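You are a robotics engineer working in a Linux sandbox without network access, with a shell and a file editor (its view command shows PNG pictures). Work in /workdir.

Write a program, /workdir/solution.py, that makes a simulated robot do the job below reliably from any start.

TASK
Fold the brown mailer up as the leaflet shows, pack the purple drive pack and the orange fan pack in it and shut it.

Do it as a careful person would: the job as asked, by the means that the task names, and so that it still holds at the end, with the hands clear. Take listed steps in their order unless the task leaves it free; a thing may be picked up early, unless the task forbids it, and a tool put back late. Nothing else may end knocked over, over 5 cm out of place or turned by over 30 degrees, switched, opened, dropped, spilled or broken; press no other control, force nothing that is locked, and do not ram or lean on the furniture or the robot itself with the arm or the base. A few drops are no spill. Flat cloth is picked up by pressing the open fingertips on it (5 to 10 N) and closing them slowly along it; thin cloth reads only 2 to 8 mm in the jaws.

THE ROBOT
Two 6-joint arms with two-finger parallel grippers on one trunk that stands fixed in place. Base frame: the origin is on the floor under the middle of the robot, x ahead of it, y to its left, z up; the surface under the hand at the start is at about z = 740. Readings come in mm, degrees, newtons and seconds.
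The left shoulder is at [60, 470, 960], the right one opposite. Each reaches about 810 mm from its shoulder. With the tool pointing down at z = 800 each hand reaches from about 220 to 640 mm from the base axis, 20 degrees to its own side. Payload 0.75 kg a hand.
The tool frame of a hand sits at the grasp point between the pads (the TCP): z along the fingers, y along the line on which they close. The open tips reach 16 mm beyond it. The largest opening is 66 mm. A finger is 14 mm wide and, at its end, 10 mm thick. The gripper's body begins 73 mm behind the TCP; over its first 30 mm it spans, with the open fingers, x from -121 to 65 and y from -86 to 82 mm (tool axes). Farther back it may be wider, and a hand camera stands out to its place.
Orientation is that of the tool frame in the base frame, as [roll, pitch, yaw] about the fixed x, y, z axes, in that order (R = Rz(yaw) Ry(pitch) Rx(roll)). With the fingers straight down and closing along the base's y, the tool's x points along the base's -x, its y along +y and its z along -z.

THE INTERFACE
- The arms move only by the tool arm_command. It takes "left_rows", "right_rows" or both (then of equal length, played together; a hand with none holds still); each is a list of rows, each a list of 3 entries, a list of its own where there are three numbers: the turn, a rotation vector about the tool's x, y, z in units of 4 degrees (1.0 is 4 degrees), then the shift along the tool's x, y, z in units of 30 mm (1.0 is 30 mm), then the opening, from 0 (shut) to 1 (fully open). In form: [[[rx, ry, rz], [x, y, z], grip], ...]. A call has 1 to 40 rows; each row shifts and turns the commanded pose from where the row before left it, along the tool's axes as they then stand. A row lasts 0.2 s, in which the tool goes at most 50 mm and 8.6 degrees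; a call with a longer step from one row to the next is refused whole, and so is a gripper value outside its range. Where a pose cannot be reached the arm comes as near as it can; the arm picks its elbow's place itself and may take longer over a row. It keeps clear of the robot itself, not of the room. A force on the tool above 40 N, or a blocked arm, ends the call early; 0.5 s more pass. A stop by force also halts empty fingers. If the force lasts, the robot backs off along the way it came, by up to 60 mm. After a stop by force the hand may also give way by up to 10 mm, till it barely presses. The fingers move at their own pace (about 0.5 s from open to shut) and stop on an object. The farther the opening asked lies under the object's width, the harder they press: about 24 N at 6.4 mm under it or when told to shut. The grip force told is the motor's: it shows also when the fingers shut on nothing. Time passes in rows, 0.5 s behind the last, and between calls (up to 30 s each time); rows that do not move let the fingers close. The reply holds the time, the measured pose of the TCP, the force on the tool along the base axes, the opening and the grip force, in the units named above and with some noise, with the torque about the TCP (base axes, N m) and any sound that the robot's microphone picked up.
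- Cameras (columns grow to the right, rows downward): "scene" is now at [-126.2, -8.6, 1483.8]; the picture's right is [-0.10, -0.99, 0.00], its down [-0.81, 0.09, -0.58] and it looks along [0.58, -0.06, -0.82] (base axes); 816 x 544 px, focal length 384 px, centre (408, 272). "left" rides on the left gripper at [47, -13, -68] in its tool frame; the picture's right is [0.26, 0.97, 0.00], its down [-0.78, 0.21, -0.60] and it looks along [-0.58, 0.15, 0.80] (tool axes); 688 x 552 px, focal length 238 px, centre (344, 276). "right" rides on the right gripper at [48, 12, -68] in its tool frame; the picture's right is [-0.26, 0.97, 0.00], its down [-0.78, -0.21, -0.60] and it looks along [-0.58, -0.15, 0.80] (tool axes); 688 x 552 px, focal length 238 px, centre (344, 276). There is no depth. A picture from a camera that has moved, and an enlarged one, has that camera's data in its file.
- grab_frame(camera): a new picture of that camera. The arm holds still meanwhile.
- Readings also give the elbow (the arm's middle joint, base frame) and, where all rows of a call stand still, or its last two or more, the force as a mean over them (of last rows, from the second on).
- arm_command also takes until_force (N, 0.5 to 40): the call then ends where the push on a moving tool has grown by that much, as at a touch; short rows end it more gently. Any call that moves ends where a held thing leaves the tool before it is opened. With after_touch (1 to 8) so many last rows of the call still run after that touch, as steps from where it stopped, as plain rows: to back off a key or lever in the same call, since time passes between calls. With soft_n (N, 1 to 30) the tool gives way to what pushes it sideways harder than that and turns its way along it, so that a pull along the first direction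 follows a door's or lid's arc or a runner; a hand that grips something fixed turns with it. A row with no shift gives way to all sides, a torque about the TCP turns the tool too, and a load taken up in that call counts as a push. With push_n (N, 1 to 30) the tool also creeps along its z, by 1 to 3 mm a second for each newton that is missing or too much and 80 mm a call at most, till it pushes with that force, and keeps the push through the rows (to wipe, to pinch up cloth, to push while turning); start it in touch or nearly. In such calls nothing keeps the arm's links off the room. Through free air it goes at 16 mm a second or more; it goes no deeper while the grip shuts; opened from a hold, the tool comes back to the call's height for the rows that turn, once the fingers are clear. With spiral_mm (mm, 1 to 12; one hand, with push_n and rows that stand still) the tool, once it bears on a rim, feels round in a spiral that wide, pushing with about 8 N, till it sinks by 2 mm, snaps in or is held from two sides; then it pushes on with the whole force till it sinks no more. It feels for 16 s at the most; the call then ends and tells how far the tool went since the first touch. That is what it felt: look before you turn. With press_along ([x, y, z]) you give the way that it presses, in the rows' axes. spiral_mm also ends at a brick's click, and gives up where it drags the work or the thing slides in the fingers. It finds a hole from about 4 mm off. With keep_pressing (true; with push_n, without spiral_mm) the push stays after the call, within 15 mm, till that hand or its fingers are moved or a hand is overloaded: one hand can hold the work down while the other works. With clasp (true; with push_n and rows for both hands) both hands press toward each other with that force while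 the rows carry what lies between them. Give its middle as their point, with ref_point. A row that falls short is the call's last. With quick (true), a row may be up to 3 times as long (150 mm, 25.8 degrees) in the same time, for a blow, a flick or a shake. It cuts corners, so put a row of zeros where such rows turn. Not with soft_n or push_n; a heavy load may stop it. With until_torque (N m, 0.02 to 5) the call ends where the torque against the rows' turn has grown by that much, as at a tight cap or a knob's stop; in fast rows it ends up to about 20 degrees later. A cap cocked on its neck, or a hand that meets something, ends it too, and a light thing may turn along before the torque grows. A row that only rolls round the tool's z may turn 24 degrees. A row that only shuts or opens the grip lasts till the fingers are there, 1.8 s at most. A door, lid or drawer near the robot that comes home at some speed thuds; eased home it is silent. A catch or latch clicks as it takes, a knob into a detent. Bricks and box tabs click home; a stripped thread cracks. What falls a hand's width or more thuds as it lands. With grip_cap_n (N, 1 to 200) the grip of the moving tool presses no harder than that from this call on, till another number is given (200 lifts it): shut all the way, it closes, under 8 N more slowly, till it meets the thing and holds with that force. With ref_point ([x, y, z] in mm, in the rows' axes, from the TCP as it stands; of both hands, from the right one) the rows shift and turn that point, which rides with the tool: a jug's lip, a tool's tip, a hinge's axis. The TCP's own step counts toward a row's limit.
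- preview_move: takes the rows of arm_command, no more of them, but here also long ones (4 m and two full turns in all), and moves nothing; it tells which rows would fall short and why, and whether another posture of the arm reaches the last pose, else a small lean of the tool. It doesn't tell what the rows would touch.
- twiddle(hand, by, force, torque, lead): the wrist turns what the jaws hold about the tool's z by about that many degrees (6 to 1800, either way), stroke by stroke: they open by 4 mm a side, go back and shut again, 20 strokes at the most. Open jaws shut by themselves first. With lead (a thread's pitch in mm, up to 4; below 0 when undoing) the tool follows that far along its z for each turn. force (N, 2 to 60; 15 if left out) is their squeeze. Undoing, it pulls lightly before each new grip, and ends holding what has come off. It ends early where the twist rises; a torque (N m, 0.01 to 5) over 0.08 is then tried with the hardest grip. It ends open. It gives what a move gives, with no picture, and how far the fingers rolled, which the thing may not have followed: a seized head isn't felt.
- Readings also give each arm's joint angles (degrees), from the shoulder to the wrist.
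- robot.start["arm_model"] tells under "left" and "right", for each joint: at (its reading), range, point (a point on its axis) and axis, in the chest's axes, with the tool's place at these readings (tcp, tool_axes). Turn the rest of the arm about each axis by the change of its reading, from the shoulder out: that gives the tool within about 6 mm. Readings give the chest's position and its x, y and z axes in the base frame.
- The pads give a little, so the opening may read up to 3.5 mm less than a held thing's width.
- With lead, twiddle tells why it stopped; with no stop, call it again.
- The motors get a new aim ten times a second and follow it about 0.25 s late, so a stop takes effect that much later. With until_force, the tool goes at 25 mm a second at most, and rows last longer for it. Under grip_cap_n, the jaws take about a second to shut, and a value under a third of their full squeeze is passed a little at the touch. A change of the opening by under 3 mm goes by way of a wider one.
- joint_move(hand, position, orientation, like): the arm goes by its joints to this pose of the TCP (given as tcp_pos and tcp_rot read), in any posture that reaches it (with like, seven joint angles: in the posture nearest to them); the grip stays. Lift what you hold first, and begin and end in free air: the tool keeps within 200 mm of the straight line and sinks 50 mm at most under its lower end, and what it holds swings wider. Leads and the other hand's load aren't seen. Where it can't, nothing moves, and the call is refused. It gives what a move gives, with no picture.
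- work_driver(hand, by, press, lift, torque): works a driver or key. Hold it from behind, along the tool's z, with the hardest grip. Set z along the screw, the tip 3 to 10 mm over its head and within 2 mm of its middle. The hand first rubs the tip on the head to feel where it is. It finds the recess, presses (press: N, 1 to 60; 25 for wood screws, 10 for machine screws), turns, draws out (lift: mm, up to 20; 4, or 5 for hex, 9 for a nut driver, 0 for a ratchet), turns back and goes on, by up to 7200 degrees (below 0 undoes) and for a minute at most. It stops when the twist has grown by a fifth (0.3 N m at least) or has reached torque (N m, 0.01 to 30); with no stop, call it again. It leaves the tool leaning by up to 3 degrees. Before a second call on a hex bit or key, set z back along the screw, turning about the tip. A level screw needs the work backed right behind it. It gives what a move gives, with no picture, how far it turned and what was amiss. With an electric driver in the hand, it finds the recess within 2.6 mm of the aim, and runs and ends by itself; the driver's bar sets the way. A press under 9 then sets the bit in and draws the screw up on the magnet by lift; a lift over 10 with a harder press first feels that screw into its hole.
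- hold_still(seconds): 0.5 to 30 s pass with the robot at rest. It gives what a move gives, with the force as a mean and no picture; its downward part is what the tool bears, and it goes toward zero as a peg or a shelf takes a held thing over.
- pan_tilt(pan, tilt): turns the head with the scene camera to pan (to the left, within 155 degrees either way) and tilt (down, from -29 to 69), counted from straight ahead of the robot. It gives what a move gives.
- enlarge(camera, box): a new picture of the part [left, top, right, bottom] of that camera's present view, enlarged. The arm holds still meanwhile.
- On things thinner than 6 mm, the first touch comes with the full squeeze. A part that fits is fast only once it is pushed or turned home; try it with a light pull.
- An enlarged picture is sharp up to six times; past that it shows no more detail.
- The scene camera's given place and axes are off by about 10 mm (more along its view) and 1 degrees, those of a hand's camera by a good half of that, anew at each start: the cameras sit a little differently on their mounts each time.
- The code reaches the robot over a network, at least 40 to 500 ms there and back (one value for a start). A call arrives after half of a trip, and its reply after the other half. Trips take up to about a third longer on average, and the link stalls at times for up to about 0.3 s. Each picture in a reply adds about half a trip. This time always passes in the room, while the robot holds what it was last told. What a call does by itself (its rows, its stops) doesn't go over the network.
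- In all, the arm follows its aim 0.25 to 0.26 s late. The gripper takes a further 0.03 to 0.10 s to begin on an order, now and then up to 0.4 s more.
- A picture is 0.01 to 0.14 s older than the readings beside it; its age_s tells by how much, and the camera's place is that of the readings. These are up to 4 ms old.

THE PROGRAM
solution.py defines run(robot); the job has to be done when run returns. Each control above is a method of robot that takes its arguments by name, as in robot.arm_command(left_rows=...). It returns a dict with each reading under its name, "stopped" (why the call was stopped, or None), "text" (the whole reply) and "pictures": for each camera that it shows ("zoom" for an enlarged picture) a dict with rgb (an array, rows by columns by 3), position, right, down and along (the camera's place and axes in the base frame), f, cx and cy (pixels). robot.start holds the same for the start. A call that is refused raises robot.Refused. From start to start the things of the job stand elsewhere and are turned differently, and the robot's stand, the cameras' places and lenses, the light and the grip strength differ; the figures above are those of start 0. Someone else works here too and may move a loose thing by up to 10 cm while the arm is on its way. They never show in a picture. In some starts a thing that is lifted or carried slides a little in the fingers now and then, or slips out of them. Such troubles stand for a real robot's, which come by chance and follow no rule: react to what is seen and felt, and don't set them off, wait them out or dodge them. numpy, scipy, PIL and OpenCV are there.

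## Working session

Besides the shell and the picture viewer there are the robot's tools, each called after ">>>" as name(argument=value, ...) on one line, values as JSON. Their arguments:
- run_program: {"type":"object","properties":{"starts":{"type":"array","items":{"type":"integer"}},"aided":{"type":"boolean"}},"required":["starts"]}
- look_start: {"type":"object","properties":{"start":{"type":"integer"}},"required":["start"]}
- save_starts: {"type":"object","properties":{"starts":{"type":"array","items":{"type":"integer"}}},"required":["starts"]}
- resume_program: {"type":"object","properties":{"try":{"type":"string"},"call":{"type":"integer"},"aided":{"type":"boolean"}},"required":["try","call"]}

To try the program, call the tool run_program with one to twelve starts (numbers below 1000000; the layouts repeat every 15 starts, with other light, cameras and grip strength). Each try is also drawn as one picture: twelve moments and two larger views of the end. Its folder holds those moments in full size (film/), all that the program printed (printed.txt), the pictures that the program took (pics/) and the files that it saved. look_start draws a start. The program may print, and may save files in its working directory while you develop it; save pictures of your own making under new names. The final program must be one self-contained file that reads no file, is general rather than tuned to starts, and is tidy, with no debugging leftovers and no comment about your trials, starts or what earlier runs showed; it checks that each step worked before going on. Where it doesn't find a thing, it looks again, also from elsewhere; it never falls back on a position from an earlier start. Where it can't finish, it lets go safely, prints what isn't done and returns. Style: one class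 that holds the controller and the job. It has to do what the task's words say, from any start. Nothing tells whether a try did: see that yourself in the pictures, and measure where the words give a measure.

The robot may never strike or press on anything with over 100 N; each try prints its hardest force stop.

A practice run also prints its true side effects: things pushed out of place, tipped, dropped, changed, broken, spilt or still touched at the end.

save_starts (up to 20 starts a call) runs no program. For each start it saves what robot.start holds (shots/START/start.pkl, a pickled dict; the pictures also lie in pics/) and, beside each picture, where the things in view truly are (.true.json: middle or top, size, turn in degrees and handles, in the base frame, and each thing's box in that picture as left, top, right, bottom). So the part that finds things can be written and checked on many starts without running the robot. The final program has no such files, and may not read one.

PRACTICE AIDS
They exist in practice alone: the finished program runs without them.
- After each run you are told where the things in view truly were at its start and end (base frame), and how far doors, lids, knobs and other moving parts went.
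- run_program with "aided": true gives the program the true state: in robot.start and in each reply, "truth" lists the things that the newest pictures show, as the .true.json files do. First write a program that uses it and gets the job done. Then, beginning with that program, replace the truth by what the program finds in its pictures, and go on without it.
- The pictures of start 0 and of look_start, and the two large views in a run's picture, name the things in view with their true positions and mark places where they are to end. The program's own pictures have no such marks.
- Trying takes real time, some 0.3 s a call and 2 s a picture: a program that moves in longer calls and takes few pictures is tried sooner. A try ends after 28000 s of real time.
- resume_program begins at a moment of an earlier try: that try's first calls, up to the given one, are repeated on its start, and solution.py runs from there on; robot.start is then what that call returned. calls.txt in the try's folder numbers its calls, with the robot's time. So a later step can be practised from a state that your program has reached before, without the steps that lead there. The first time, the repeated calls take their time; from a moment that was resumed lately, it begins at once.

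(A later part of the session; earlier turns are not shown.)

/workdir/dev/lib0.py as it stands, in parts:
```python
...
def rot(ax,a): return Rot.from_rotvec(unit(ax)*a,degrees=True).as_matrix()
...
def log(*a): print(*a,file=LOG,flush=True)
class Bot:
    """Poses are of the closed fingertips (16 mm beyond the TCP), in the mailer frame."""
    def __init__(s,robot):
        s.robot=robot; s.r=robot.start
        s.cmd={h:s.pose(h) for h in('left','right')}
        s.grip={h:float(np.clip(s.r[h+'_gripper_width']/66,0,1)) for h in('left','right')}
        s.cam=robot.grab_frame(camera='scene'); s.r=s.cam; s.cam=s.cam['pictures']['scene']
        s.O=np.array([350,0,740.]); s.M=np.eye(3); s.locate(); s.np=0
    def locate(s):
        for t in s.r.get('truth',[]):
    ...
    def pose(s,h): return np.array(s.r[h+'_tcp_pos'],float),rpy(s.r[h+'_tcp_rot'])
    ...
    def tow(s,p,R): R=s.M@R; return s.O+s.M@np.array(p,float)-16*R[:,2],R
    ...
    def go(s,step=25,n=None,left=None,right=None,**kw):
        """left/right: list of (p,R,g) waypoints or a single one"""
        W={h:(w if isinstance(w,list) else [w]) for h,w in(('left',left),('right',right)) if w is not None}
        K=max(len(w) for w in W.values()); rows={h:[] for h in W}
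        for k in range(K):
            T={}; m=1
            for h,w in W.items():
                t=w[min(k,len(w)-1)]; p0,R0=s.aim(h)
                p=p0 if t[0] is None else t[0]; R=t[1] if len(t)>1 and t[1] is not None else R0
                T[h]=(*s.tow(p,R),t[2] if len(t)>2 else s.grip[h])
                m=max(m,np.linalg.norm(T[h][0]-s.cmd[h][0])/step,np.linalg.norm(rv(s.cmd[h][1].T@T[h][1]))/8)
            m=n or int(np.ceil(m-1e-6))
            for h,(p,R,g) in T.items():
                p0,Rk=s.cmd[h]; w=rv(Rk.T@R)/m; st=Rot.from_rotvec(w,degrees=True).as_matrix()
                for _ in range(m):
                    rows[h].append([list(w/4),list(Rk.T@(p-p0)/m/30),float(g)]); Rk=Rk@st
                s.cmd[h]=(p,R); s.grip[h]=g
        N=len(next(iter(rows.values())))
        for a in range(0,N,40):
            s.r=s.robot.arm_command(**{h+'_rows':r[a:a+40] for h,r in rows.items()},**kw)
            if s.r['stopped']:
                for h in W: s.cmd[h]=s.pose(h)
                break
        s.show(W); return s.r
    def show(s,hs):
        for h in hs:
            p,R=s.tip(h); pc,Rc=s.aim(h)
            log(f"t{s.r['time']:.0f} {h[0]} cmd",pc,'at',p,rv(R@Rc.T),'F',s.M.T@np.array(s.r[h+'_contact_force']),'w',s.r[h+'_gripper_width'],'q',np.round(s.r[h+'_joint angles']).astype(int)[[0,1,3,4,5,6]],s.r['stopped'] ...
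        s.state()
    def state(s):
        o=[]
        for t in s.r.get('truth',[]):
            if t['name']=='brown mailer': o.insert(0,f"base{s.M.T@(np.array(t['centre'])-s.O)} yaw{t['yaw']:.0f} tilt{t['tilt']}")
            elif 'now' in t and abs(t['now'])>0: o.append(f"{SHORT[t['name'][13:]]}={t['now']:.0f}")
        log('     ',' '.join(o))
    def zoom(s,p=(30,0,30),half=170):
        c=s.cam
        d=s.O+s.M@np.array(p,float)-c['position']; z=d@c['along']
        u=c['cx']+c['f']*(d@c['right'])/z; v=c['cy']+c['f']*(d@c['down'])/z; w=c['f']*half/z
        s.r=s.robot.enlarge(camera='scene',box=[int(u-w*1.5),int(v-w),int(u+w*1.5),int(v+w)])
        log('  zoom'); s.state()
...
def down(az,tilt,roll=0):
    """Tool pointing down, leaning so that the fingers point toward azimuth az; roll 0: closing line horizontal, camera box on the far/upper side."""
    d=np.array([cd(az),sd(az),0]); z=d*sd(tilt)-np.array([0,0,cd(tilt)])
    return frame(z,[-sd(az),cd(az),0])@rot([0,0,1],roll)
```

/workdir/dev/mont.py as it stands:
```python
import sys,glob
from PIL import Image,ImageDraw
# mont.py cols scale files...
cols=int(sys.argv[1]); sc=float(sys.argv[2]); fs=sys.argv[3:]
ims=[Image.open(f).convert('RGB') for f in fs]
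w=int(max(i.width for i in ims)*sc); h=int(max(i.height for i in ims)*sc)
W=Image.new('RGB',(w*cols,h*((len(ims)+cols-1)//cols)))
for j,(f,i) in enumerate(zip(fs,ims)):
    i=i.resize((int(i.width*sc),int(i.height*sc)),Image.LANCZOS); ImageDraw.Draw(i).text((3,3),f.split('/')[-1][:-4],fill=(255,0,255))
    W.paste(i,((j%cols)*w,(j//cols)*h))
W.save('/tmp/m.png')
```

```bash
cd /workdir; R=$(ls -d runs/* | tail -1); ls $R; cat $R/log.txt; python3 dev/mont.py 3 .6 $(ls $R/pics/*.png | tail -n +5)
```

```text
calls.txt
film
film.png
log.txt
pics
printed.txt
solution.py
[[-1.   0.   0. ]
 [ 0.   0.9 -0.4]
 [-0.  -0.4 -0.9]]
t5 l cmd [ -0. 235. 120.] at [ -3.2 241.8 117.4] [ 1.5  0.3 -0.2] F [-3.3  1.  -0.2] w 0.2 q [ 21  17 108  29  52  -3] 
t5 r cmd [ -0. -30. 120.] at [ -3.3 -31.6 122.7] [-0.3  0.2  0.2] F [-3.1 -4.3  0.7] w 0.0 q [ 47  29  89  28  41 -55] 
      base[0. 0. 1.] yaw-96 tilt0
t7 l cmd [ -0. 235.  15.] at [  1.9 238.8  15.6] [ 1.2 -0.3 -0.3] F [ 1.  -0.9  1.4] w 0.2 q [ 21  31 110  38  39 -16] 
t7 r cmd [ -0. -30.  15.] at [  0.6 -27.1  22.7] [ 0.4 -0.2  0.1] F [0.2 0.4 1.6] w 0.0 q [ 47  41  91  39  29 -68] 
      base[0. 0. 1.] yaw-96 tilt0
  zoom
      base[0. 0. 1.] yaw-96 tilt0
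t8 l cmd [ -0. 235.   5.] at [  1.6 238.7   7.4] [ 1.1 -0.2 -0.1] F [-3.   1.9  7.5] w 0.2 q [ 21  32 110  40  38 -17] 
t8 r cmd [ -0. -30.   5.] at [  0.  -27.9  11.5] [0.3 0.  0.1] F [0.2 0.  2. ] w 0.0 q [ 47  42  91  40  28 -70] 
      base[0. 0. 1.] yaw-96 tilt0
t9 l cmd [ -0. 235.  -5.] at [  2.1 238.8   7. ] [ 0.6 -0.3 -0.1] F [-17.9   9.5  29.7] w 0.2 q [ 21  32 110  40  38 -18] 
t9 r cmd [ -0. -30.  -5.] at [ -0.5 -28.9   0.6] [0.2 0.1 0.2] F [-2.1 -2.4  3.5] w 0.0 q [ 47  44  91  42  27 -72] 
      base[0. 0. 1.] yaw-96 tilt0
t9 l cmd [ -0. 235.  -8.] at [  2.3 238.9   6.9] [ 0.4 -0.4 -0.1] F [-17.2  10.5  34.1] w 0.2 q [ 20  32 110  41  38 -19] 
t9 r cmd [ -0. -30. -15.] at [  1.7 -25.6  -0. ] [ 1.  -0.3 -0.1] F [-4.8 -7.8 14. ] w 0.0 q [ 47  44  90  43  27 -73] 
      base[2.6 4.3 1. ] yaw-96 tilt0 Ro=0 F=0
t10 r cmd [  1.9 -24.2   0.6] at [  1.9 -24.2   0.6] [0. 0. 0.] F [ 0.8 -0.1  4.4] w 0.0 q [ 47  44  90  44  27 -73] stopped in row 1 (left hand): the force on the tool passed its limit at 40 N (the readings are from after the stop); the commanded pose is now the measured one
      base[3.5 5.4 1. ] yaw-96 tilt0 Ro=0 F=0
  zoom
      base[3.5 5.4 1. ] yaw-96 tilt0 Ro=0 F=0
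  see left
      base[3.5 5.4 1. ] yaw-96 tilt0 Ro=0 F=0
t12 l cmd [ -0. 205.  -8.] at [  2.1 210.4  10.5] [ 0.2 -0.5 -0.1] F [-2.9  2.2  2.6] w 0.2 q [ 24  33 109  41  37 -14] 
      base[3.5 5.4 1. ] yaw-96 tilt0 Ro=0 F=0
  zoom
      base[3.5 5.4 1. ] yaw-96 tilt0 Ro=0 F=0
t14 l cmd [ -0. 190.  -8.] at [  2.6 196.6  10.6] [ 0.3 -0.6 -0.1] F [-3.5  2.7  2. ] w 0.3 q [ 26  33 107  40  37 -12] 
      base[3.5 5.4 1. ] yaw-96 tilt0 Ro=0 F=0
  zoom
      base[3.5 5.4 1. ] yaw-96 tilt0 Ro=0 F=0
t16 l cmd [  0. 185.  25.] at [ -3.2 193.4  27.3] [ 1.1  1.  -0. ] F [ 0.2  0.4 -3.1] w 0.2 q [ 27  31 107  37  40  -7] 
      base[3.5 5.4 1. ] yaw-96 tilt0 Ro=0 F=0
  zoom
      base[3.5 5.4 1. ] yaw-96 tilt0 Ro=0 F=0
t18 l cmd [  0. 150.  45.] at [ -3.3 159.4  46.4] [ 1.3  1.  -0. ] F [-0.4  0.5 -2.8] w 0.2 q [ 32  30 103  34  42   1] 
      base[3.5 5.4 1. ] yaw-96 tilt0 Ro=0 F=0
  zoom
      base[3.5 5.4 1. ] yaw-96 tilt0 Ro=0 F=0
t22 l cmd [-0. 95. 50.] at [  2.5 101.9  66.6] [ 0.5 -0.8  0. ] F [-3.   1.9  0.9] w 0.2 q [38 31 96 31 43 11] 
      base[3.5 5.4 1. ] yaw-96 tilt0 Ro=0 F=0
  zoom
      base[3.5 5.4 1. ] yaw-96 tilt0 Ro=0 F=0
t24 l cmd [  0. 170.  60.] at [  0.4 174.5  65.1] [ 1.1  0.4 -0.2] F [ 3.9 -1.6 -2.4] w 0.2 q [ 29  27 104  33  44   0] 
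      base[3.5 5.4 1. ] yaw-96 tilt0 Ro=0 F=0
  zoom
      base[3.5 5.4 1. ] yaw-96 tilt0 Ro=0 F=0
      base[3.5 5.4 1. ] yaw-96 tilt0 Ro=0 F=0
```

View /tmp/m.png

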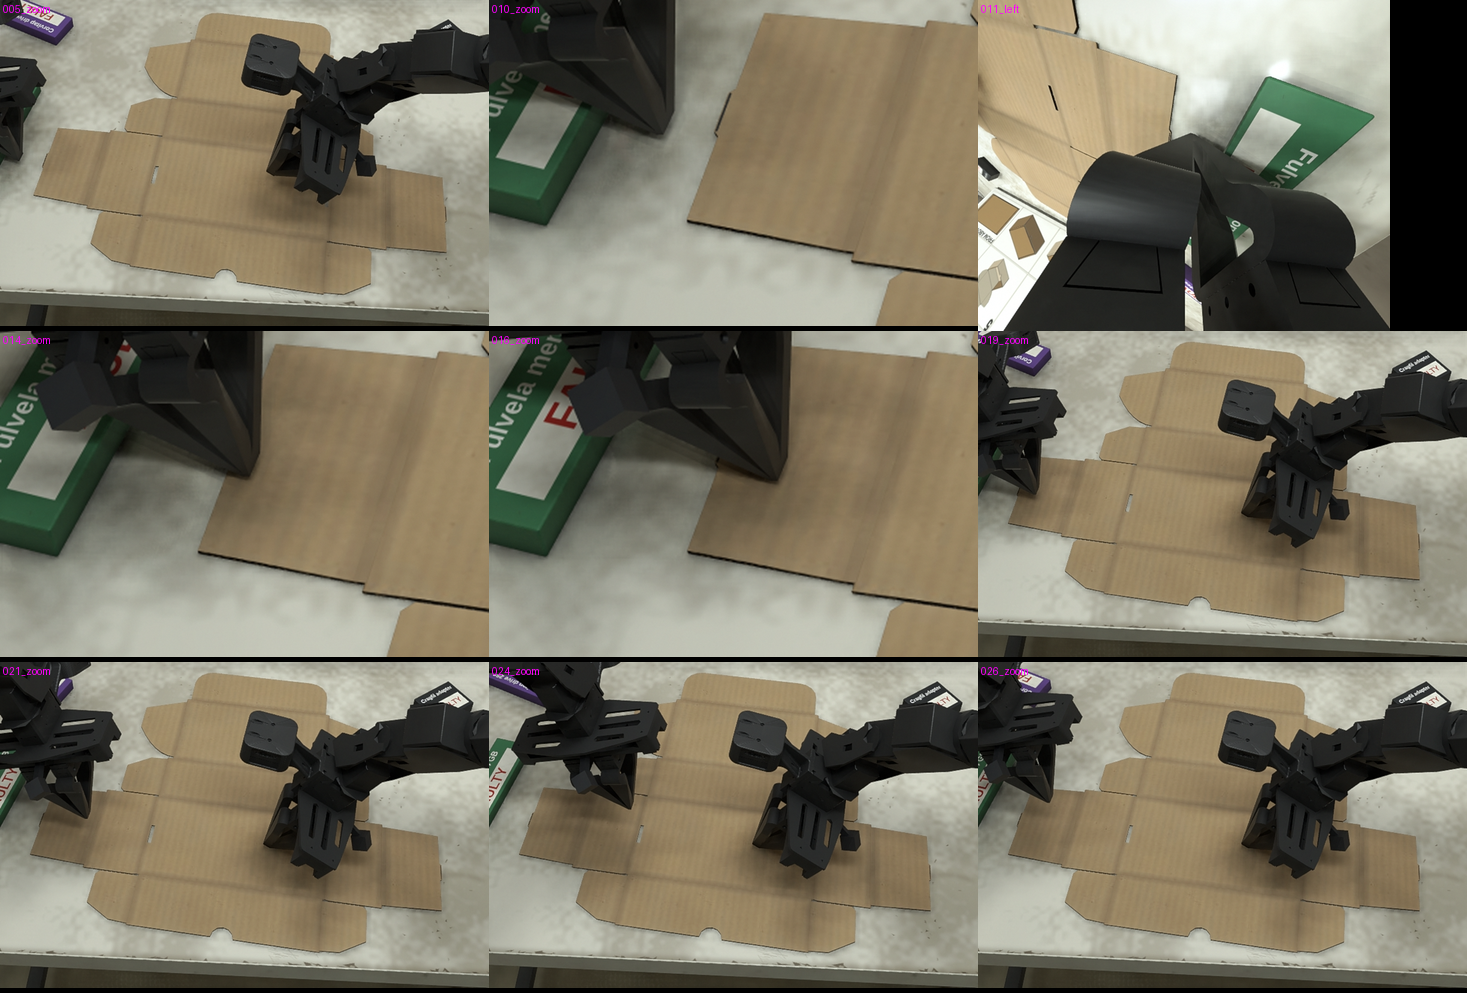

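```bash
cd /workdir; python3 - <<'E'
s=open('dev/lib0.py').read()
s=s.replace("for h in W: s.cmd[h]=s.pose(h)\n","for h in s.cmd: s.cmd[h]=s.pose(h)\n")
open('dev/lib0.py','w').write(s)
E
cat > dev/last.sh <<'E'
R=$(ls -d /workdir/runs/* | tail -1); cat $R/log.txt | cut -c1-${W:-230}; tail -5 $R/printed.txt; python3 /workdir/dev/mont.py ${1:-3} ${2:-.6} $(ls $R/pics/*.png | tail -n +${3:-5}); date
E
cat dev/lib0.py > solution.py; cat >> solution.py <<'E'
def run(robot):
    b=Bot(robot)
    Rr=down(90,30); Rl=down(-90,25,-90)
    b.go(right=([0,-30,120],Rr,0),left=([0,235,120],Rl,0))
    b.go(right=([0,-30,15],),left=([0,228,15],))
    for z in(5,-3,-8):
        b.go(right=([0,-30,z],),left=([0,228,z],))
    b.go(right=([0,-30,-15],))
    b.zoom((0,210,10),55)
    b.go(left=([0,205,-8],),step=5)
    b.zoom((0,210,10),55)
    b.go(left=([0,190,-8],),step=5)
    b.zoom((0,210,10),55)
    b.go(left=([0,185,25],),step=5)
    b.zoom()
    b.go(left=([0,150,45],),step=5)
    b.zoom()
    b.go(left=([0,95,40],),step=5)
    b.zoom()
    b.go(left=([0,170,60],),step=10)
    b.zoom()
    b.r=robot.hold_still(seconds=10); b.state()
E
```

```text
(no output)
```

>>> run_program(starts=[8], aided=true)

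```text
start 8: the program ran to its end; ended at 32 s after 21 calls; force stops 1, the hardest at 46 N; side effects: return box is still touched; picture: runs/005_start8/film.png
truly, at the start (base frame, mm): brown mailer middle [330.0, -57.0, 741.0], turned -92.0 degrees; purple drive pack middle [498.0, 160.0, 748.0], turned 42.0 degrees; brown mailer inside top [334.0, -57.0, 742.0], turned -92.0 degrees; orange fan pack middle [293.0, -331.0, 748.0], turned 34.0 degrees; black adapter pack middle [422.0, -272.0, 748.0], turned -108.0 degrees; brown mailer right back ear middle [401.0, -174.0, 741.0], turned to 0.0 degrees (shut 90.0, open 0.0); brown mailer right inner wall middle [324.0, -241.0, 741.0], turned to -0.0 degrees (shut 90.0, open 0.0); brown mailer right wall top middle [325.0, -211.0, 741.0], turned to -0.0 degrees (shut 90.0, open 0.0); brown mailer right lid wing middle [479.0, -171.0, 741.0], turned to 0.0 degrees (shut 90.0, open 0.0); brown mailer right outer wall middle [326.0, -181.0, 741.0], turned to -0.0 degrees (shut 90.0, open 0.0); brown mailer left wall top middle [336.0, 97.0, 741.0], turned to -0.0 degrees (shut 90.0, open 0.0); blue processor pack middle [379.0, -420.0, 748.0], turned -99.0 degrees; brown mailer left inner wall middle [337.0, 127.0, 741.0], turned to -0.0 degrees (shut 90.0, open 0.0); brown mailer left outer wall middle [335.0, 67.0, 741.0], turned to -0.0 degrees (shut 90.0, open 0.0); brown mailer left back ear middle [409.0, 54.0, 741.0], turned to 0.0 degrees (shut 90.0, open 0.0); brown mailer left front ear middle [260.0, 60.0, 741.0], turned to -0.0 degrees (shut 90.0, open 0.0)
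truly, at the end (base frame, mm): brown mailer middle [334.0, -53.0, 741.0], turned -92.0 degrees; purple drive pack middle [498.0, 160.0, 748.0], turned 42.0 degrees; brown mailer inside top [338.0, -53.0, 742.0], turned -92.0 degrees; orange fan pack middle [293.0, -331.0, 748.0], turned 34.0 degrees; brown mailer left inner wall middle [339.0, 131.0, 741.0], turned to -0.2 degrees (shut 90.0, open 0.0); brown mailer left wall top middle [338.0, 101.0, 741.0], turned to -0.1 degrees (shut 90.0, open 0.0); brown mailer left outer wall middle [337.0, 71.0, 741.0], turned to 0.2 degrees (shut 90.0, open 0.0); brown mailer front wall middle [258.0, -51.0, 741.0], turned to 0.2 degrees (shut 90.0, open 0.0); brown mailer back wall middle [410.0, -55.0, 741.0], turned to -0.0 degrees (shut 90.0, open 0.0); brown mailer right outer wall middle [330.0, -177.0, 741.0], turned to 0.1 degrees (shut 90.0, open 0.0); brown mailer right front ear middle [256.0, -165.0, 741.0], turned to 0.2 degrees (shut 90.0, open 0.0); brown mailer right back ear middle [405.0, -169.0, 741.0], turned to 0.0 degrees (shut 90.0, open 0.0); brown mailer left front ear middle [262.0, 64.0, 741.0], turned to -0.0 degrees (shut 90.0, open 0.0); brown mailer right wall top middle [329.0, -207.0, 741.0], turned to -0.0 degrees (shut 90.0, open 0.0); brown mailer left back ear middle [412.0, 59.0, 741.0], turned to 0.0 degrees (shut 90.0, open 0.0); green memory pack middle [352.0, 250.0, 748.0], turned 5.0 degrees
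truly, parts that move: brown mailer right back ear turns from 90 (shut) to 0 (open) degrees: 0 at the start, 0 to 0 on the way, 0 at the end; brown mailer right inner wall turns from 90 (shut) to 0 (open) degrees: -0 at the start, -0 to -0 on the way, -0 at the end; brown mailer right wall top turns from 90 (shut) to 0 (open) degrees: -0 at the start, -0 to -0 on the way, -0 at the end; brown mailer right lid wing turns from 90 (shut) to 0 (open) degrees: 0 at the start, 0 to 0 on the way, 0 at the end; brown mailer right outer wall turns from 90 (shut) to 0 (open) degrees: -0 at the start, -0 to 0.2 on the way, 0.1 at the end; brown mailer left wall top turns from 90 (shut) to 0 (open) degrees: -0 at the start, -0.3 to -0 on the way, -0.1 at the end; brown mailer left inner wall turns from 90 (shut) to 0 (open) degrees: -0 at the start, -0.3 to -0 on the way, -0.2 at the end; brown mailer left outer wall turns from 90 (shut) to 0 (open) degrees: -0 at the start, -0 to 0.3 on the way, 0.2 at the end
```

```bash
bash /workdir/dev/last.sh
```

```text
t4 l cmd [  0. 235. 120.] at [ -0.4 232.6 123.8] [-0.2 -0.1 -0.3] F [ 1.5 -0.9  0.6] w 0.0 q [ 36  10 118  32  42  11] 
t4 r cmd [  0. -30. 120.] at [  2.5 -31.5 123.4] [-0.1 -0.6 -0. ] F [-0.5 -0.5  2. ] w 0.0 q [ 46  16 110  35  35 -68] 
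      base[0. 0. 1.] yaw-92 tilt0
t5 l cmd [  0. 228.  15.] at [  3.2 224.9  23.8] [-1.  -0.8 -0.1] F [ 1.6 -0.2  0.8] w 0.0 q [ 36  25 121  50  27 -10] 
t5 r cmd [  0. -30.  15.] at [  4.4 -27.8  20.7] [ 0.3 -0.9  0.2] F [1.3 0.8 0.5] w 0.0 q [ 46  31 112  57  23 -94] 
      base[0. 0. 1.] yaw-92 tilt0
t6 l cmd [  0. 228.   5.] at [  0.9 225.9  11.9] [-0.7 -0.3 -0. ] F [-1.3  0.8  1.7] w 0.0 q [ 36  27 121  52  27 -12] 
t6 r cmd [  0. -30.   5.] at [  3.9 -28.4   9.2] [ 0.2 -0.8  0. ] F [ 0.6 -0.2  1.2] w 0.0 q [ 46  32 112  60  22 -97] 
      base[0. 0. 1.] yaw-92 tilt0
t7 l cmd [  0. 228.  -3.] at [ -0.1 226.    2.5] [-0.6 -0.1 -0.1] F [-3.3  2.8  4.3] w 0.0 q [ 36  29 121  55  26 -15] 
t7 r cmd [  0. -30.  -3.] at [  4.9 -26.7   8.1] [ 0.8 -1.1  0.1] F [-1.4 -2.   8.3] w 0.0 q [ 46  33 112  63  22 -99] 
      base[1. 1. 1.] yaw-92 tilt0 F=0
t8 l cmd [  0. 228.  -8.] at [  0.3 225.8   2.2] [-0.7 -0.2 -0.3] F [-12.9  16.3  21.1] w 0.0 q [ 36  29 121  55  26 -15] 
t8 r cmd [  0. -30.  -8.] at [  5.5 -25.7   7.7] [ 1.1 -1.2 -0. ] F [-4.9 -8.4 18.1] w 0.0 q [  46   33  112   64   22 -100] 
      base[1.9 2.1 1. ] yaw-92 tilt0 F=0
t8 r cmd [  0. -30. -15.] at [  7.1 -23.4   7.6] [ 1.8 -1.6 -0.1] F [-6.5 -8.8 20.8] w 0.0 q [  46   33  112   66   21 -103] 
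      base[2.8 5.1 1. ] yaw-92 tilt0 F=0 Ro=0 Lo=0
  zoom
      base[2.8 5.1 1. ] yaw-92 tilt0 F=0 Ro=0 Lo=0
t10 l cmd [ -0. 205.  -8.] at [  5.5 213.1   1.9] [-0.4 -0.2  0.8] F [-8.4 20.5 18.9] w 0.0 q [ 38  30 118  53  26 -10] 
      base[3.8 5.1 1. ] yaw-92 tilt0 F=0 Ro=0
  zoom
      base[3.8 5.1 1. ] yaw-92 tilt0 F=0 Ro=0
t11 l cmd [  7.2 208.9   4.7] at [  7.2 208.9   4.7] [0. 0. 0.] F [ 0.9 -0.6  0.2] w 0.0 q [ 38  30 117  52  26  -9] stopped in row 3 (left hand): the force on the tool passed its limit at 46 N (the readings are from after the sto
      base[3.8 5.1 1. ] yaw-92 tilt0 Li=-0 Lt=-0 F=0 Ro=0 Lo=0 Rfe=0
  zoom
      base[3.8 5.1 1. ] yaw-92 tilt0 Li=-0 Lt=-0 F=0 Ro=0 Lo=0 Rfe=0
t13 l cmd [  0. 185.  25.] at [ -5.6 195.2  10.4] [1.6 1.3 0.3] F [-0.2  0.7 -2.7] w 0.0 q [ 42  29 116  45  26   2] 
      base[3.9 4.1 1. ] yaw-92 tilt0 Li=-0 Lt=-0 Lo=0 F=0 Ro=0 Rfe=0
  zoom
      base[3.9 4.1 1. ] yaw-92 tilt0 Li=-0 Lt=-0 Lo=0 F=0 Ro=0 Rfe=0
t16 l cmd [  0. 150.  45.] at [ -3.1 158.3  30.9] [1.5 1.  0.3] F [-0.2  0.8 -2.1] w 0.0 q [ 46  29 110  37  29  14] 
      base[3.9 4.1 1. ] yaw-92 tilt0 Lt=-0 Li=-0 Lo=0 F=0 Ro=0 Rfe=0
  zoom
      base[3.9 4.1 1. ] yaw-92 tilt0 Lt=-0 Li=-0 Lo=0 F=0 Ro=0 Rfe=0
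t19 l cmd [ 0. 95. 40.] at [  0.  100.6  40.6] [ 0.4 -0.2  0.3] F [-3.3  3.4  0.6] w 0.0 q [ 51  33 100  31  31  25] 
      base[3.9 4.1 1. ] yaw-92 tilt0 Lo=0 Lt=-0 F=0 Ro=0 Li=-0 Rfe=0
  zoom
      base[3.9 4.1 1. ] yaw-92 tilt0 Lo=0 Lt=-0 F=0 Ro=0 Li=-0 Rfe=0
t21 l cmd [  0. 170.  60.] at [ -2.1 174.1  47.1] [1.3 0.8 0. ] F [ 3.  -2.8 -2.3] w 0.0 q [ 44  25 113  37  31  13] 
      base[3.9 4.1 1. ] yaw-92 tilt0 Li=-0 Lt=-0 Lo=0 F=0 Ro=0 Rfe=0
  zoom
      base[3.9 4.1 1. ] yaw-92 tilt0 Li=-0 Lt=-0 Lo=0 F=0 Ro=0 Rfe=0
      base[3.9 4.1 1. ] yaw-92 tilt0 Li=-0 Lt=-0 Lo=0 F=0 Ro=0 Rfe=0
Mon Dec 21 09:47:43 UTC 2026
```

View /tmp/m.png

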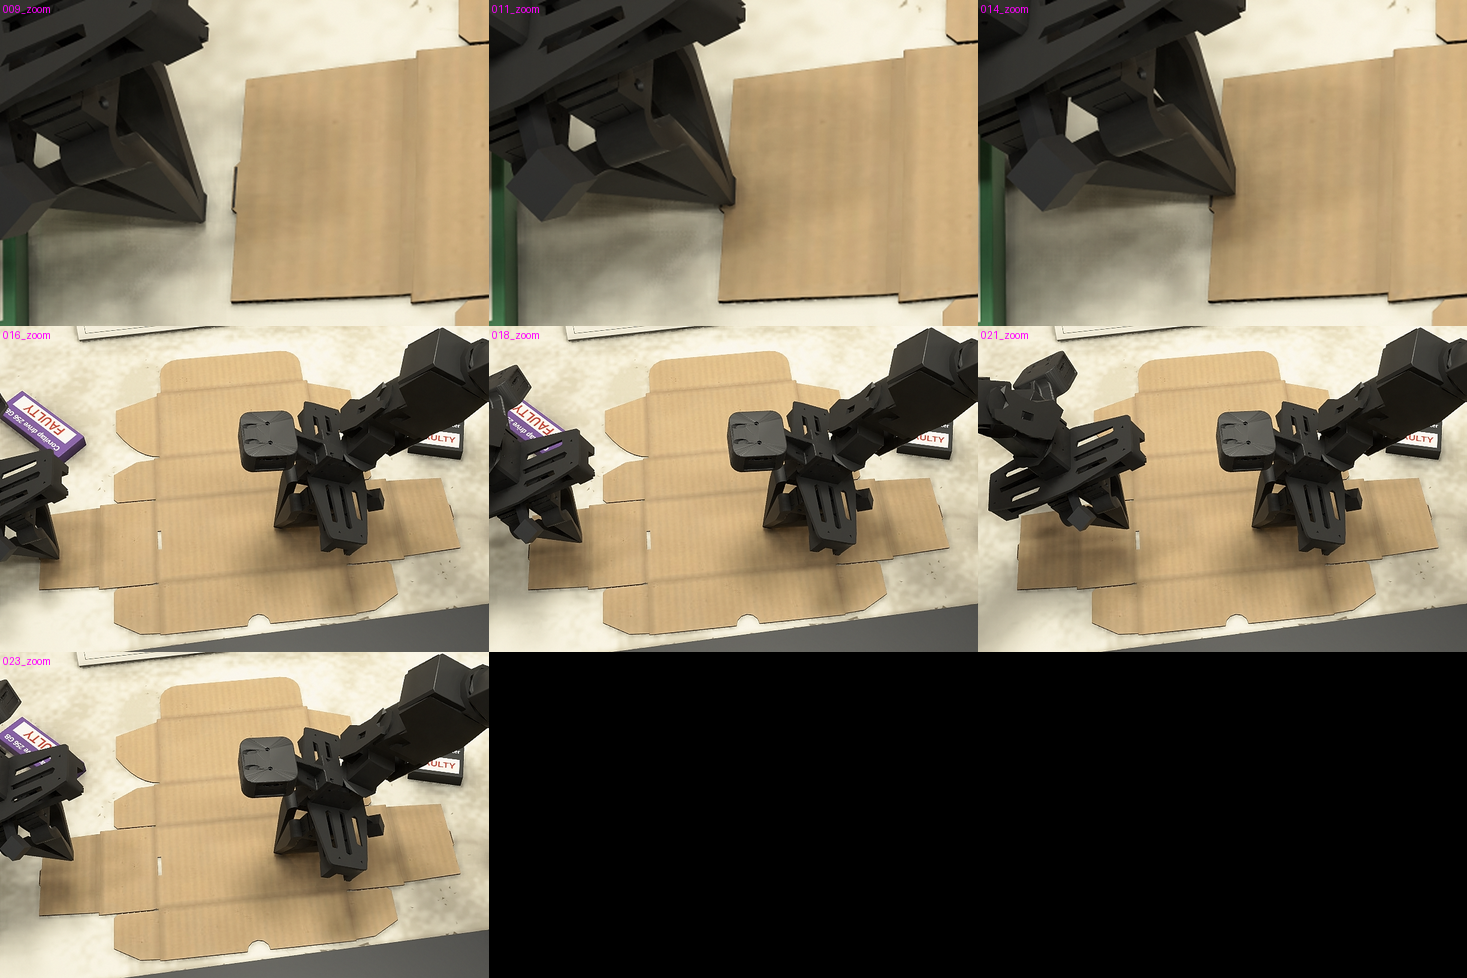

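```bash
cd /workdir; cat > dev/kin.py <<'E'
import numpy as np
from scipy.spatial.transform import Rotation as Rot
LO=np.array([-175,-104,2,-175,-105,-175.]); HI=np.array([175,70,178,175,126,175.])
def rotm(ax,a): return Rot.from_rotvec(np.array(ax,float)*a,degrees=True).as_matrix()
def fk(h,q):
    s=1 if h=='right' else -1
    p=np.array([60,-470.*s,960]); P=[];A=[]
    R=rotm([0,0,1],s*q[0]); P.append(p);A.append(np.array([0,0,s*1.]))
    P.append(p);A.append(R[:,1]); R=R@rotm([0,1,0],q[1]); p=p+R@[59.55,0,300]
    P.append(p);A.append(R[:,1]); R=R@rotm([0,1,0],q[2]-90); p=p+R@[300,0,0]
    P.append(p);A.append(s*R[:,0]); R=R@rotm([1,0,0],s*q[3])
    P.append(p);A.append(R[:,1]); R=R@rotm([0,1,0],q[4])
    P.append(p);A.append(s*R[:,0]); R=R@rotm([1,0,0],s*q[5]); p=p+R@[199.8,0,0]
    T=np.c_[-R[:,2],R[:,1],R[:,0]]
    J=np.array([np.r_[np.cross(a,p-o),a] for a,o in zip(A,P)]).T
    return p,T,J
def ik(h,p,T,flip=False):
    s=1 if h=='right' else -1
    w=p-199.8*T[:,2]-[60,-470.*s,960]
    q0=np.degrees(np.arctan2(w[1],w[0])); r=np.hypot(w[0],w[1]); d=np.hypot(r,w[2]); a=np.hypot(59.55,300); b=300
    if d>a+b: return None
    el=np.degrees(np.arctan2(w[2],r)); A=np.degrees(np.arccos((a*a+d*d-b*b)/(2*a*d))); B=np.degrees(np.arccos((b*b+d*d-a*a)/(2*b*d)))
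    q1=90-(el+A)-np.degrees(np.arctan2(59.55,300)); pitch=B-el; q2=pitch+90-q1
    R=(rotm([0,0,1],q0)@rotm([0,1,0],pitch)).T@np.c_[T[:,2],T[:,1],-T[:,0]]
    e=Rot.from_matrix(R).as_euler('XYX',degrees=True)
    if flip: e=np.array([(e[0]+360)%360-180,-e[1],(e[2]+360)%360-180])
    return np.array([s*q0,q1,q2,s*e[0],e[1],s*e[2]])
E
python3 - <<'E'
import sys,pickle;sys.path.insert(0,'dev')
from kin import *
np.set_printoptions(precision=2,suppress=True)
for i in (0,1,5):
  s=pickle.load(open(f'shots/{i}/start.pkl','rb'))
  for h in('left','right'):
    q=np.array(s['arm_model'][h]['at'])[[0,1,3,4,5,6]]; p,T,J=fk(h,q)
    print(p-s[h+'_tcp_pos'],Rot.from_matrix(T).as_euler('xyz',degrees=True),s[h+'_tcp_rot'],ik(h,p,T)-q)
E
python3 - <<'E'
s=open('dev/lib0.py').read()
s=s.replace("    def show(s,hs):\n","    def show(s,hs):\n        REC.append(({h:(s.cmd[h][0].copy(),s.cmd[h][1].copy()) for h in s.cmd},{k:v for k,v in s.r.items() if k!='pictures'},list(hs))); pickle.dump(REC,open('rec.pkl','wb'))\n")
s=s.replace("class Bot:","REC=[]\nclass Bot:")
open('dev/lib0.py','w').write(s)
E
cat dev/lib0.py > solution.py; cat >> solution.py <<'E'
def run(robot):
    b=Bot(robot); rng=np.random.default_rng(0)
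    Rr=down(90,30); Rl=down(-90,25,-90)
    b.go(right=([0,-150,120],Rr,0),left=([0,200,120],Rl,0))
    for i in range(40):
        T={}
        for h,c,R in(('left',[0,200,120],Rl),('right',[0,-150,120],Rr)):
            T[h]=(c+rng.uniform(-45,45,3),R@rot(rng.normal(size=3),12))
        b.go(step=[25,8][i%2],**T)
        if i%5==0:
            for k in range(3):
                b.r=robot.hold_still(seconds=1); b.show(['left','right'])
E
```

```text
[-0.04 -0.23 -0.04] [179.59  -0.53 179.92] [179.6, -0.5, -180.0] [ 0. -0.  0. -0.  0.  0.]
[-0.05 -0.07 -0.03] [-179.34   -0.36 -179.83] [-179.3, -0.3, -179.9] [ 0.  0. -0.  0.  0. -0.]
[-0.07 -0.17 -0.03] [179.48  -0.47 179.93] [179.5, -0.4, 180.0] [ 0.  0. -0.  0.  0. -0.]
[-0.18 -0.19 -0.18] [-179.72   -0.52 -179.93] [-179.7, -0.5, -179.9] [ 0. -0.  0.  0.  0.  0.]
[0.06 0.15 0.07] [179.64  -0.6  179.9 ] [179.6, -0.6, -180.0] [ 0.  0. -0. -0.  0.  0.]
[ 0.11 -0.08 -0.27] [-179.36   -0.41 -179.84] [-179.4, -0.4, -179.9] [-0.  0. -0. -0.  0. -0.]
```

>>> run_program(starts=[8,10])

```text
start 8: the program ran to its end; ended at 118 s after 66 calls; force stops 0; side effects: none; picture: runs/006_start8/film.png
truly, at the start (base frame, mm): brown mailer middle [330.0, -57.0, 741.0], turned -92.0 degrees; purple drive pack middle [498.0, 160.0, 748.0], turned 42.0 degrees; brown mailer inside top [334.0, -57.0, 742.0], turned -92.0 degrees; orange fan pack middle [293.0, -331.0, 748.0], turned 34.0 degrees; black adapter pack middle [422.0, -272.0, 748.0], turned -108.0 degrees; brown mailer right back ear middle [401.0, -174.0, 741.0], turned to 0.0 degrees (shut 90.0, open 0.0); brown mailer right inner wall middle [324.0, -241.0, 741.0], turned to -0.0 degrees (shut 90.0, open 0.0); brown mailer right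 wall top middle [325.0, -211.0, 741.0], turned to -0.0 degrees (shut 90.0, open 0.0); brown mailer right lid wing middle [479.0, -171.0, 741.0], turned to 0.0 degrees (shut 90.0, open 0.0); brown mailer right outer wall middle [326.0, -181.0, 741.0], turned to -0.0 degrees (shut 90.0, open 0.0); brown mailer left wall top middle [336.0, 97.0, 741.0], turned to -0.0 degrees (shut 90.0, open 0.0); blue processor pack middle [379.0, -420.0, 748.0], turned -99.0 degrees; brown mailer left inner wall middle [337.0, 127.0, 741.0], turned to -0.0 degrees (shut 90.0, open 0.0); brown mailer left outer wall middle [335.0, 67.0, 741.0], turned to -0.0 degrees (shut 90.0, open 0.0); brown mailer left back ear middle [409.0, 54.0, 741.0], turned to 0.0 degrees (shut 90.0, open 0.0); brown mailer left front ear middle [260.0, 60.0, 741.0], turned to -0.0 degrees (shut 90.0, open 0.0)
truly, at the end (base frame, mm): brown mailer middle [330.0, -57.0, 741.0], turned -92.0 degrees; purple drive pack middle [498.0, 160.0, 748.0], turned 42.0 degrees; brown mailer inside top [334.0, -57.0, 742.0], turned -92.0 degrees; orange fan pack middle [293.0, -331.0, 748.0], turned 34.0 degrees; green memory pack middle [352.0, 250.0, 748.0], turned 5.0 degrees; brown mailer right outer wall middle [326.0, -181.0, 741.0], turned to -0.0 degrees (shut 90.0, open 0.0); brown mailer right wall top middle [325.0, -211.0, 741.0], turned to -0.0 degrees (shut 90.0, open 0.0); brown mailer right back ear middle [401.0, -174.0, 741.0], turned to 0.0 degrees (shut 90.0, open 0.0); brown mailer right inner wall middle [324.0, -241.0, 741.0], turned to -0.0 degrees (shut 90.0, open 0.0); brown mailer left inner wall middle [337.0, 127.0, 741.0], turned to -0.0 degrees (shut 90.0, open 0.0); brown mailer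 right front ear middle [251.0, -169.0, 741.0], turned to -0.0 degrees (shut 90.0, open 0.0); brown mailer left wall top middle [336.0, 97.0, 741.0], turned to -0.0 degrees (shut 90.0, open 0.0); black adapter pack middle [422.0, -272.0, 748.0], turned -108.0 degrees; brown mailer back wall middle [407.0, -60.0, 741.0], turned to -0.0 degrees (shut 90.0, open 0.0); brown mailer right lid wing middle [479.0, -171.0, 741.0], turned to 0.0 degrees (shut 90.0, open 0.0); brown mailer left outer wall middle [335.0, 67.0, 741.0], turned to -0.0 degrees (shut 90.0, open 0.0)
truly, parts that move: brown mailer right back ear turns from 90 (shut) to 0 (open) degrees: 0 at the start, 0 to 0 on the way, 0 at the end; brown mailer right inner wall turns from 90 (shut) to 0 (open) degrees: -0 at the start, -0 to -0 on the way, -0 at the end; brown mailer right wall top turns from 90 (shut) to 0 (open) degrees: -0 at the start, -0 to -0 on the way, -0 at the end; brown mailer right lid wing turns from 90 (shut) to 0 (open) degrees: 0 at the start, 0 to 0 on the way, 0 at the end; brown mailer right outer wall turns from 90 (shut) to 0 (open) degrees: -0 at the start, -0 to -0 on the way, -0 at the end; brown mailer left wall top turns from 90 (shut) to 0 (open) degrees: -0 at the start, -0 to -0 on the way, -0 at the end; brown mailer left inner wall turns from 90 (shut) to 0 (open) degrees: -0 at the start, -0 to -0 on the way, -0 at the end; brown mailer left outer wall turns from 90 (shut) to 0 (open) degrees: -0 at the start, -0 to -0 on the way, -0 at the end

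start 10: the program ran to its end; ended at 122 s after 66 calls; force stops 0; side effects: none; picture: runs/006_start10/film.png
truly, at the start (base frame, mm): brown mailer middle [392.0, 6.0, 741.0], turned -96.0 degrees; purple drive pack middle [620.0, 278.0, 748.0], turned 66.0 degrees; brown mailer inside top [396.0, 6.0, 742.0], turned -96.0 degrees; orange fan pack middle [399.0, -386.0, 748.0], turned 79.0 degrees; brown mailer right front ear middle [306.0, -100.0, 741.0], turned to -0.0 degrees (shut 90.0, open 0.0); brown mailer right wall top middle [376.0, -147.0, 741.0], turned to -0.0 degrees (shut 90.0, open 0.0); brown mailer right inner wall middle [373.0, -177.0, 741.0], turned to -0.0 degrees (shut 90.0, open 0.0); brown mailer right outer wall middle [379.0, -117.0, 741.0], turned to -0.0 degrees (shut 90.0, open 0.0); brown mailer right back ear middle [455.0, -115.0, 741.0], turned to 0.0 degrees (shut 90.0, open 0.0); brown mailer front wall middle [316.0, 14.0, 741.0], turned to 0.0 degrees (shut 90.0, open 0.0); brown mailer back wall middle [468.0, -2.0, 741.0], turned to -0.0 degrees (shut 90.0, open 0.0); brown mailer right lid wing middle [533.0, -117.0, 741.0], turned to 0.0 degrees (shut 90.0, open 0.0); brown mailer lid middle [543.0, -10.0, 741.0], turned to -0.0 degrees (shut 90.0, open 0.0); brown mailer left front ear middle [330.0, 128.0, 741.0], turned to -0.0 degrees (shut 90.0, open 0.0); brown mailer left outer wall middle [405.0, 130.0, 741.0], turned to -0.0 degrees (shut 90.0, open 0.0); black adapter pack middle [603.0, -237.0, 748.0], turned -55.0 degrees
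truly, at the end (base frame, mm): brown mailer middle [392.0, 6.0, 741.0], turned -96.0 degrees; purple drive pack middle [620.0, 278.0, 748.0], turned 66.0 degrees; brown mailer inside top [396.0, 6.0, 742.0], turned -96.0 degrees; orange fan pack middle [399.0, -386.0, 748.0], turned 79.0 degrees; brown mailer right inner wall middle [373.0, -177.0, 741.0], turned to -0.0 degrees (shut 90.0, open 0.0); brown mailer right wall top middle [376.0, -147.0, 741.0], turned to -0.0 degrees (shut 90.0, open 0.0); brown mailer left front ear middle [330.0, 128.0, 741.0], turned to -0.0 degrees (shut 90.0, open 0.0); brown mailer right outer wall middle [379.0, -117.0, 741.0], turned to -0.0 degrees (shut 90.0, open 0.0); brown mailer left inner wall middle [411.0, 189.0, 741.0], turned to -0.0 degrees (shut 90.0, open 0.0); brown mailer left wall top middle [408.0, 160.0, 741.0], turned to -0.0 degrees (shut 90.0, open 0.0); brown mailer right front ear middle [306.0, -100.0, 741.0], turned to -0.0 degrees (shut 90.0, open 0.0); brown mailer left outer wall middle [405.0, 130.0, 741.0], turned to -0.0 degrees (shut 90.0, open 0.0); brown mailer right back ear middle [455.0, -115.0, 741.0], turned to 0.0 degrees (shut 90.0, open 0.0); green memory pack middle [445.0, 276.0, 748.0], turned -12.0 degrees; brown mailer left back ear middle [479.0, 112.0, 741.0], turned to 0.0 degrees (shut 90.0, open 0.0); brown mailer front wall middle [316.0, 14.0, 741.0], turned to 0.0 degrees (shut 90.0, open 0.0)
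truly, parts that move: brown mailer right front ear turns from 90 (shut) to 0 (open) degrees: -0 at the start, -0 to -0 on the way, -0 at the end; brown mailer right wall top turns from 90 (shut) to 0 (open) degrees: -0 at the start, -0 to -0 on the way, -0 at the end; brown mailer right inner wall turns from 90 (shut) to 0 (open) degrees: -0 at the start, -0 to -0 on the way, -0 at the end; brown mailer right outer wall turns from 90 (shut) to 0 (open) degrees: -0 at the start, -0 to -0 on the way, -0 at the end; brown mailer right back ear turns from 90 (shut) to 0 (open) degrees: 0 at the start, 0 to 0 on the way, 0 at the end; brown mailer front wall turns from 90 (shut) to 0 (open) degrees: 0 at the start, 0 to 0 on the way, 0 at the end; brown mailer back wall turns from 90 (shut) to 0 (open) degrees: -0 at the start, -0 to -0 on the way, -0 at the end; brown mailer right lid wing turns from 90 (shut) to 0 (open) degrees: 0 at the start, 0 to 0 on the way, 0 at the end
```

```bash
cd /workdir; cat > dev/id.py <<'E'
import sys,pickle;sys.path.insert(0,'dev')
from kin import *
np.set_printoptions(precision=2,suppress=True,linewidth=150)
for d in sys.argv[1:]:
  rec=pickle.load(open(d+'/rec.pkl','rb'))
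  for h in('left','right'):
    E=[];T=[];D=[];prev=None
    for cmd,r,hs in rec:
        q=ik(h,np.array(r[h+'_tcp_pos']),Rot.from_euler('xyz',r[h+'_tcp_rot'],degrees=True).as_matrix()); qc=ik(h,*cmd[h]); J=fk(h,q)[2]
        tau=J.T@np.r_[np.array(r[h+'_contact_force'])/1000,r[h+'_moment']]
        if prev is not None: E.append(qc-q);T.append(tau);D.append(qc-prev)
        prev=qc
    E,T,D=map(np.array,(E,T,D))
    print(d,h)
    for j in range(6):
        k=np.polyfit(np.radians(E[:,j]),-T[:,j],1); p=D[:,j]>2; n=D[:,j]<-2
        print(' j',j,'kp %.0f'%k[0],'res %.2f'%np.std(-T[:,j]-np.polyval(k,np.radians(E[:,j]))),'lag+ %.2f (%.2f) lag- %.2f (%.2f)'%(E[p,j].mean(),E[p,j].std(),E[n,j].mean(),E[n,j].std()))
    if d==sys.argv[1] and h=='left': print(np.c_[D,E][:14])
E
python3 dev/id.py $(ls -d runs/* | tail -2)
```

```text
runs/006_start10 left
 j 0 kp 15 res 0.29 lag+ -0.03 (0.16) lag- -0.45 (0.21)
 j 1 kp 15 res 0.35 lag+ 0.29 (0.16) lag- -1.44 (0.21)
 j 2 kp 105 res 0.36 lag+ 0.05 (0.14) lag- -1.00 (0.10)
 j 3 kp -6 res 0.12 lag+ 2.26 (0.44) lag- 1.73 (0.38)
 j 4 kp -28 res 0.44 lag+ 0.89 (0.27) lag- 0.45 (0.25)
 j 5 kp 0 res 0.03 lag+ -1.03 (0.35) lag- -1.53 (0.46)
[[  4.23   5.01   5.07  13.16 -19.6  -17.43   0.17   0.17   0.22   3.4   -0.01  -2.67]
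 [  0.     0.     0.     0.     0.     0.     0.08   0.     0.02   2.71   0.54  -2.32]
 [  0.     0.     0.     0.     0.     0.     0.04  -0.03   0.     2.86   0.57  -2.39]
 [  0.     0.     0.     0.     0.     0.     0.05  -0.04  -0.07   2.72   0.62  -2.23]
 [  4.58  -0.4  -19.25 -35.29  23.45  48.18  -0.18  -0.39  -0.86   1.89   0.4   -1.42]
 [ -1.5   -7.55   5.24  -0.33   3.93  -7.51  -0.55  -1.84   0.09   1.75   0.17  -1.71]
 [-14.97  -7.75  17.43  32.82  -8.2  -44.19  -0.78  -1.15   0.1    2.25   0.67  -1.92]
 [ 12.63   1.44  -5.27 -28.     7.16  34.12  -0.05   0.38  -1.03   1.2    0.79  -0.99]
 [  1.27  19.42 -12.73   7.72  -0.96   4.35   0.05   0.14  -0.91   1.91   0.62  -0.9 ]
 [  0.     0.     0.     0.     0.     0.     0.05   0.1   -0.83   1.8    0.63  -0.83]
 [  0.     0.     0.     0.     0.     0.     0.01   0.06  -0.75   1.81   0.6   -0.89]
 [  0.     0.     0.     0.     0.     0.     0.     0.03  -0.67   1.83   0.53  -0.82]
 [-16.15  -8.65   9.36  15.06   6.66 -23.62  -0.53  -1.35   0.08   1.74   0.79  -1.13]
 [  3.71  -4.02   1.15   0.62  -3.8  -12.81  -0.24  -1.37  -0.01   1.98   0.5   -1.46]]
runs/006_start10 right
 j 0 kp 40 res 0.32 lag+ 0.26 (0.12) lag- -0.21 (0.11)
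 j 1 kp 14 res 0.40 lag+ 0.67 (0.13) lag- -1.34 (0.23)
 j 2 kp 90 res 0.36 lag+ 0.65 (0.22) lag- -0.48 (0.17)
 j 3 kp -1 res 0.14 lag+ 0.12 (0.32) lag- -0.42 (0.28)
 j 4 kp -35 res 0.40 lag+ 0.28 (0.22) lag- -0.63 (0.30)
 j 5 kp -1 res 0.02 lag+ 0.30 (0.24) lag- -0.43 (0.35)
runs/006_start8 left
 j 0 kp 25 res 0.33 lag+ 0.31 (0.16) lag- -0.18 (0.11)
 j 1 kp 12 res 0.38 lag+ 0.96 (0.11) lag- -1.13 (0.17)
 j 2 kp 109 res 0.44 lag+ 0.31 (0.16) lag- -0.63 (0.23)
 j 3 kp -4 res 0.13 lag+ -0.21 (0.29) lag- -0.76 (0.36)
 j 4 kp -24 res 0.47 lag+ 0.32 (0.31) lag- -0.49 (0.28)
 j 5 kp -1 res 0.02 lag+ 0.66 (0.37) lag- 0.32 (0.32)
runs/006_start8 right
 j 0 kp 34 res 0.36 lag+ 0.29 (0.12) lag- -0.09 (0.10)
 j 1 kp 12 res 0.38 lag+ 0.51 (0.13) lag- -1.35 (0.20)
 j 2 kp 95 res 0.44 lag+ 0.77 (0.21) lag- -0.43 (0.17)
 j 3 kp -1 res 0.15 lag+ 0.64 (0.50) lag- -0.11 (0.39)
 j 4 kp -36 res 0.45 lag+ 0.31 (0.24) lag- -0.55 (0.22)
 j 5 kp -1 res 0.02 lag+ 0.17 (0.38) lag- -0.45 (0.48)
```

```bash
cd /workdir; cat dev/lib0.py > solution.py; cat >> solution.py <<'E'
def run(robot):
    b=Bot(robot); rng=np.random.default_rng(0)
    Rr=down(90,15); Rl=down(-90,25,-90)
    for h,p,R in (('left',[0,260,120],Rl),('right',[0,-130,120],Rr)):
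        p,R=b.tow(p,R)
        b.r=robot.joint_move(hand=h,position=list(p),orientation=list(Rot.from_matrix(R).as_euler('xyz',degrees=True)))
        b.cmd[h]=(p,R); b.show([h]); log(b.r['text'][:200])
    for i in range(20):
        T={}
        for h,c,R in(('left',[0,200,120],Rl),('right',[0,-150,120],Rr)):
            T[h]=(c+rng.uniform(-45,45,3),R@rot(rng.normal(size=3),12))
        b.go(step=[25,8][i%2],**T)
    b.go(left=([-100,200,100],Rl),right=([-100,-200,100],Rr))
    b.go(left=([-100,200,0],Rl),right=([-100,-200,0],Rr))
    for i in range(25):
        T={}
        for h,c,R,d in(('left',[-100,200,-6],Rl,[-.5,.8,0]),('right',[-100,-200,-6],Rr,[-.6,-.8,0])):
            T[h]=(c+rng.uniform(-4,4,3)+4*np.array(d),R@rot(rng.normal(size=3),2))
        b.go(n=2,**T)
E
```

```text
(no output)
```

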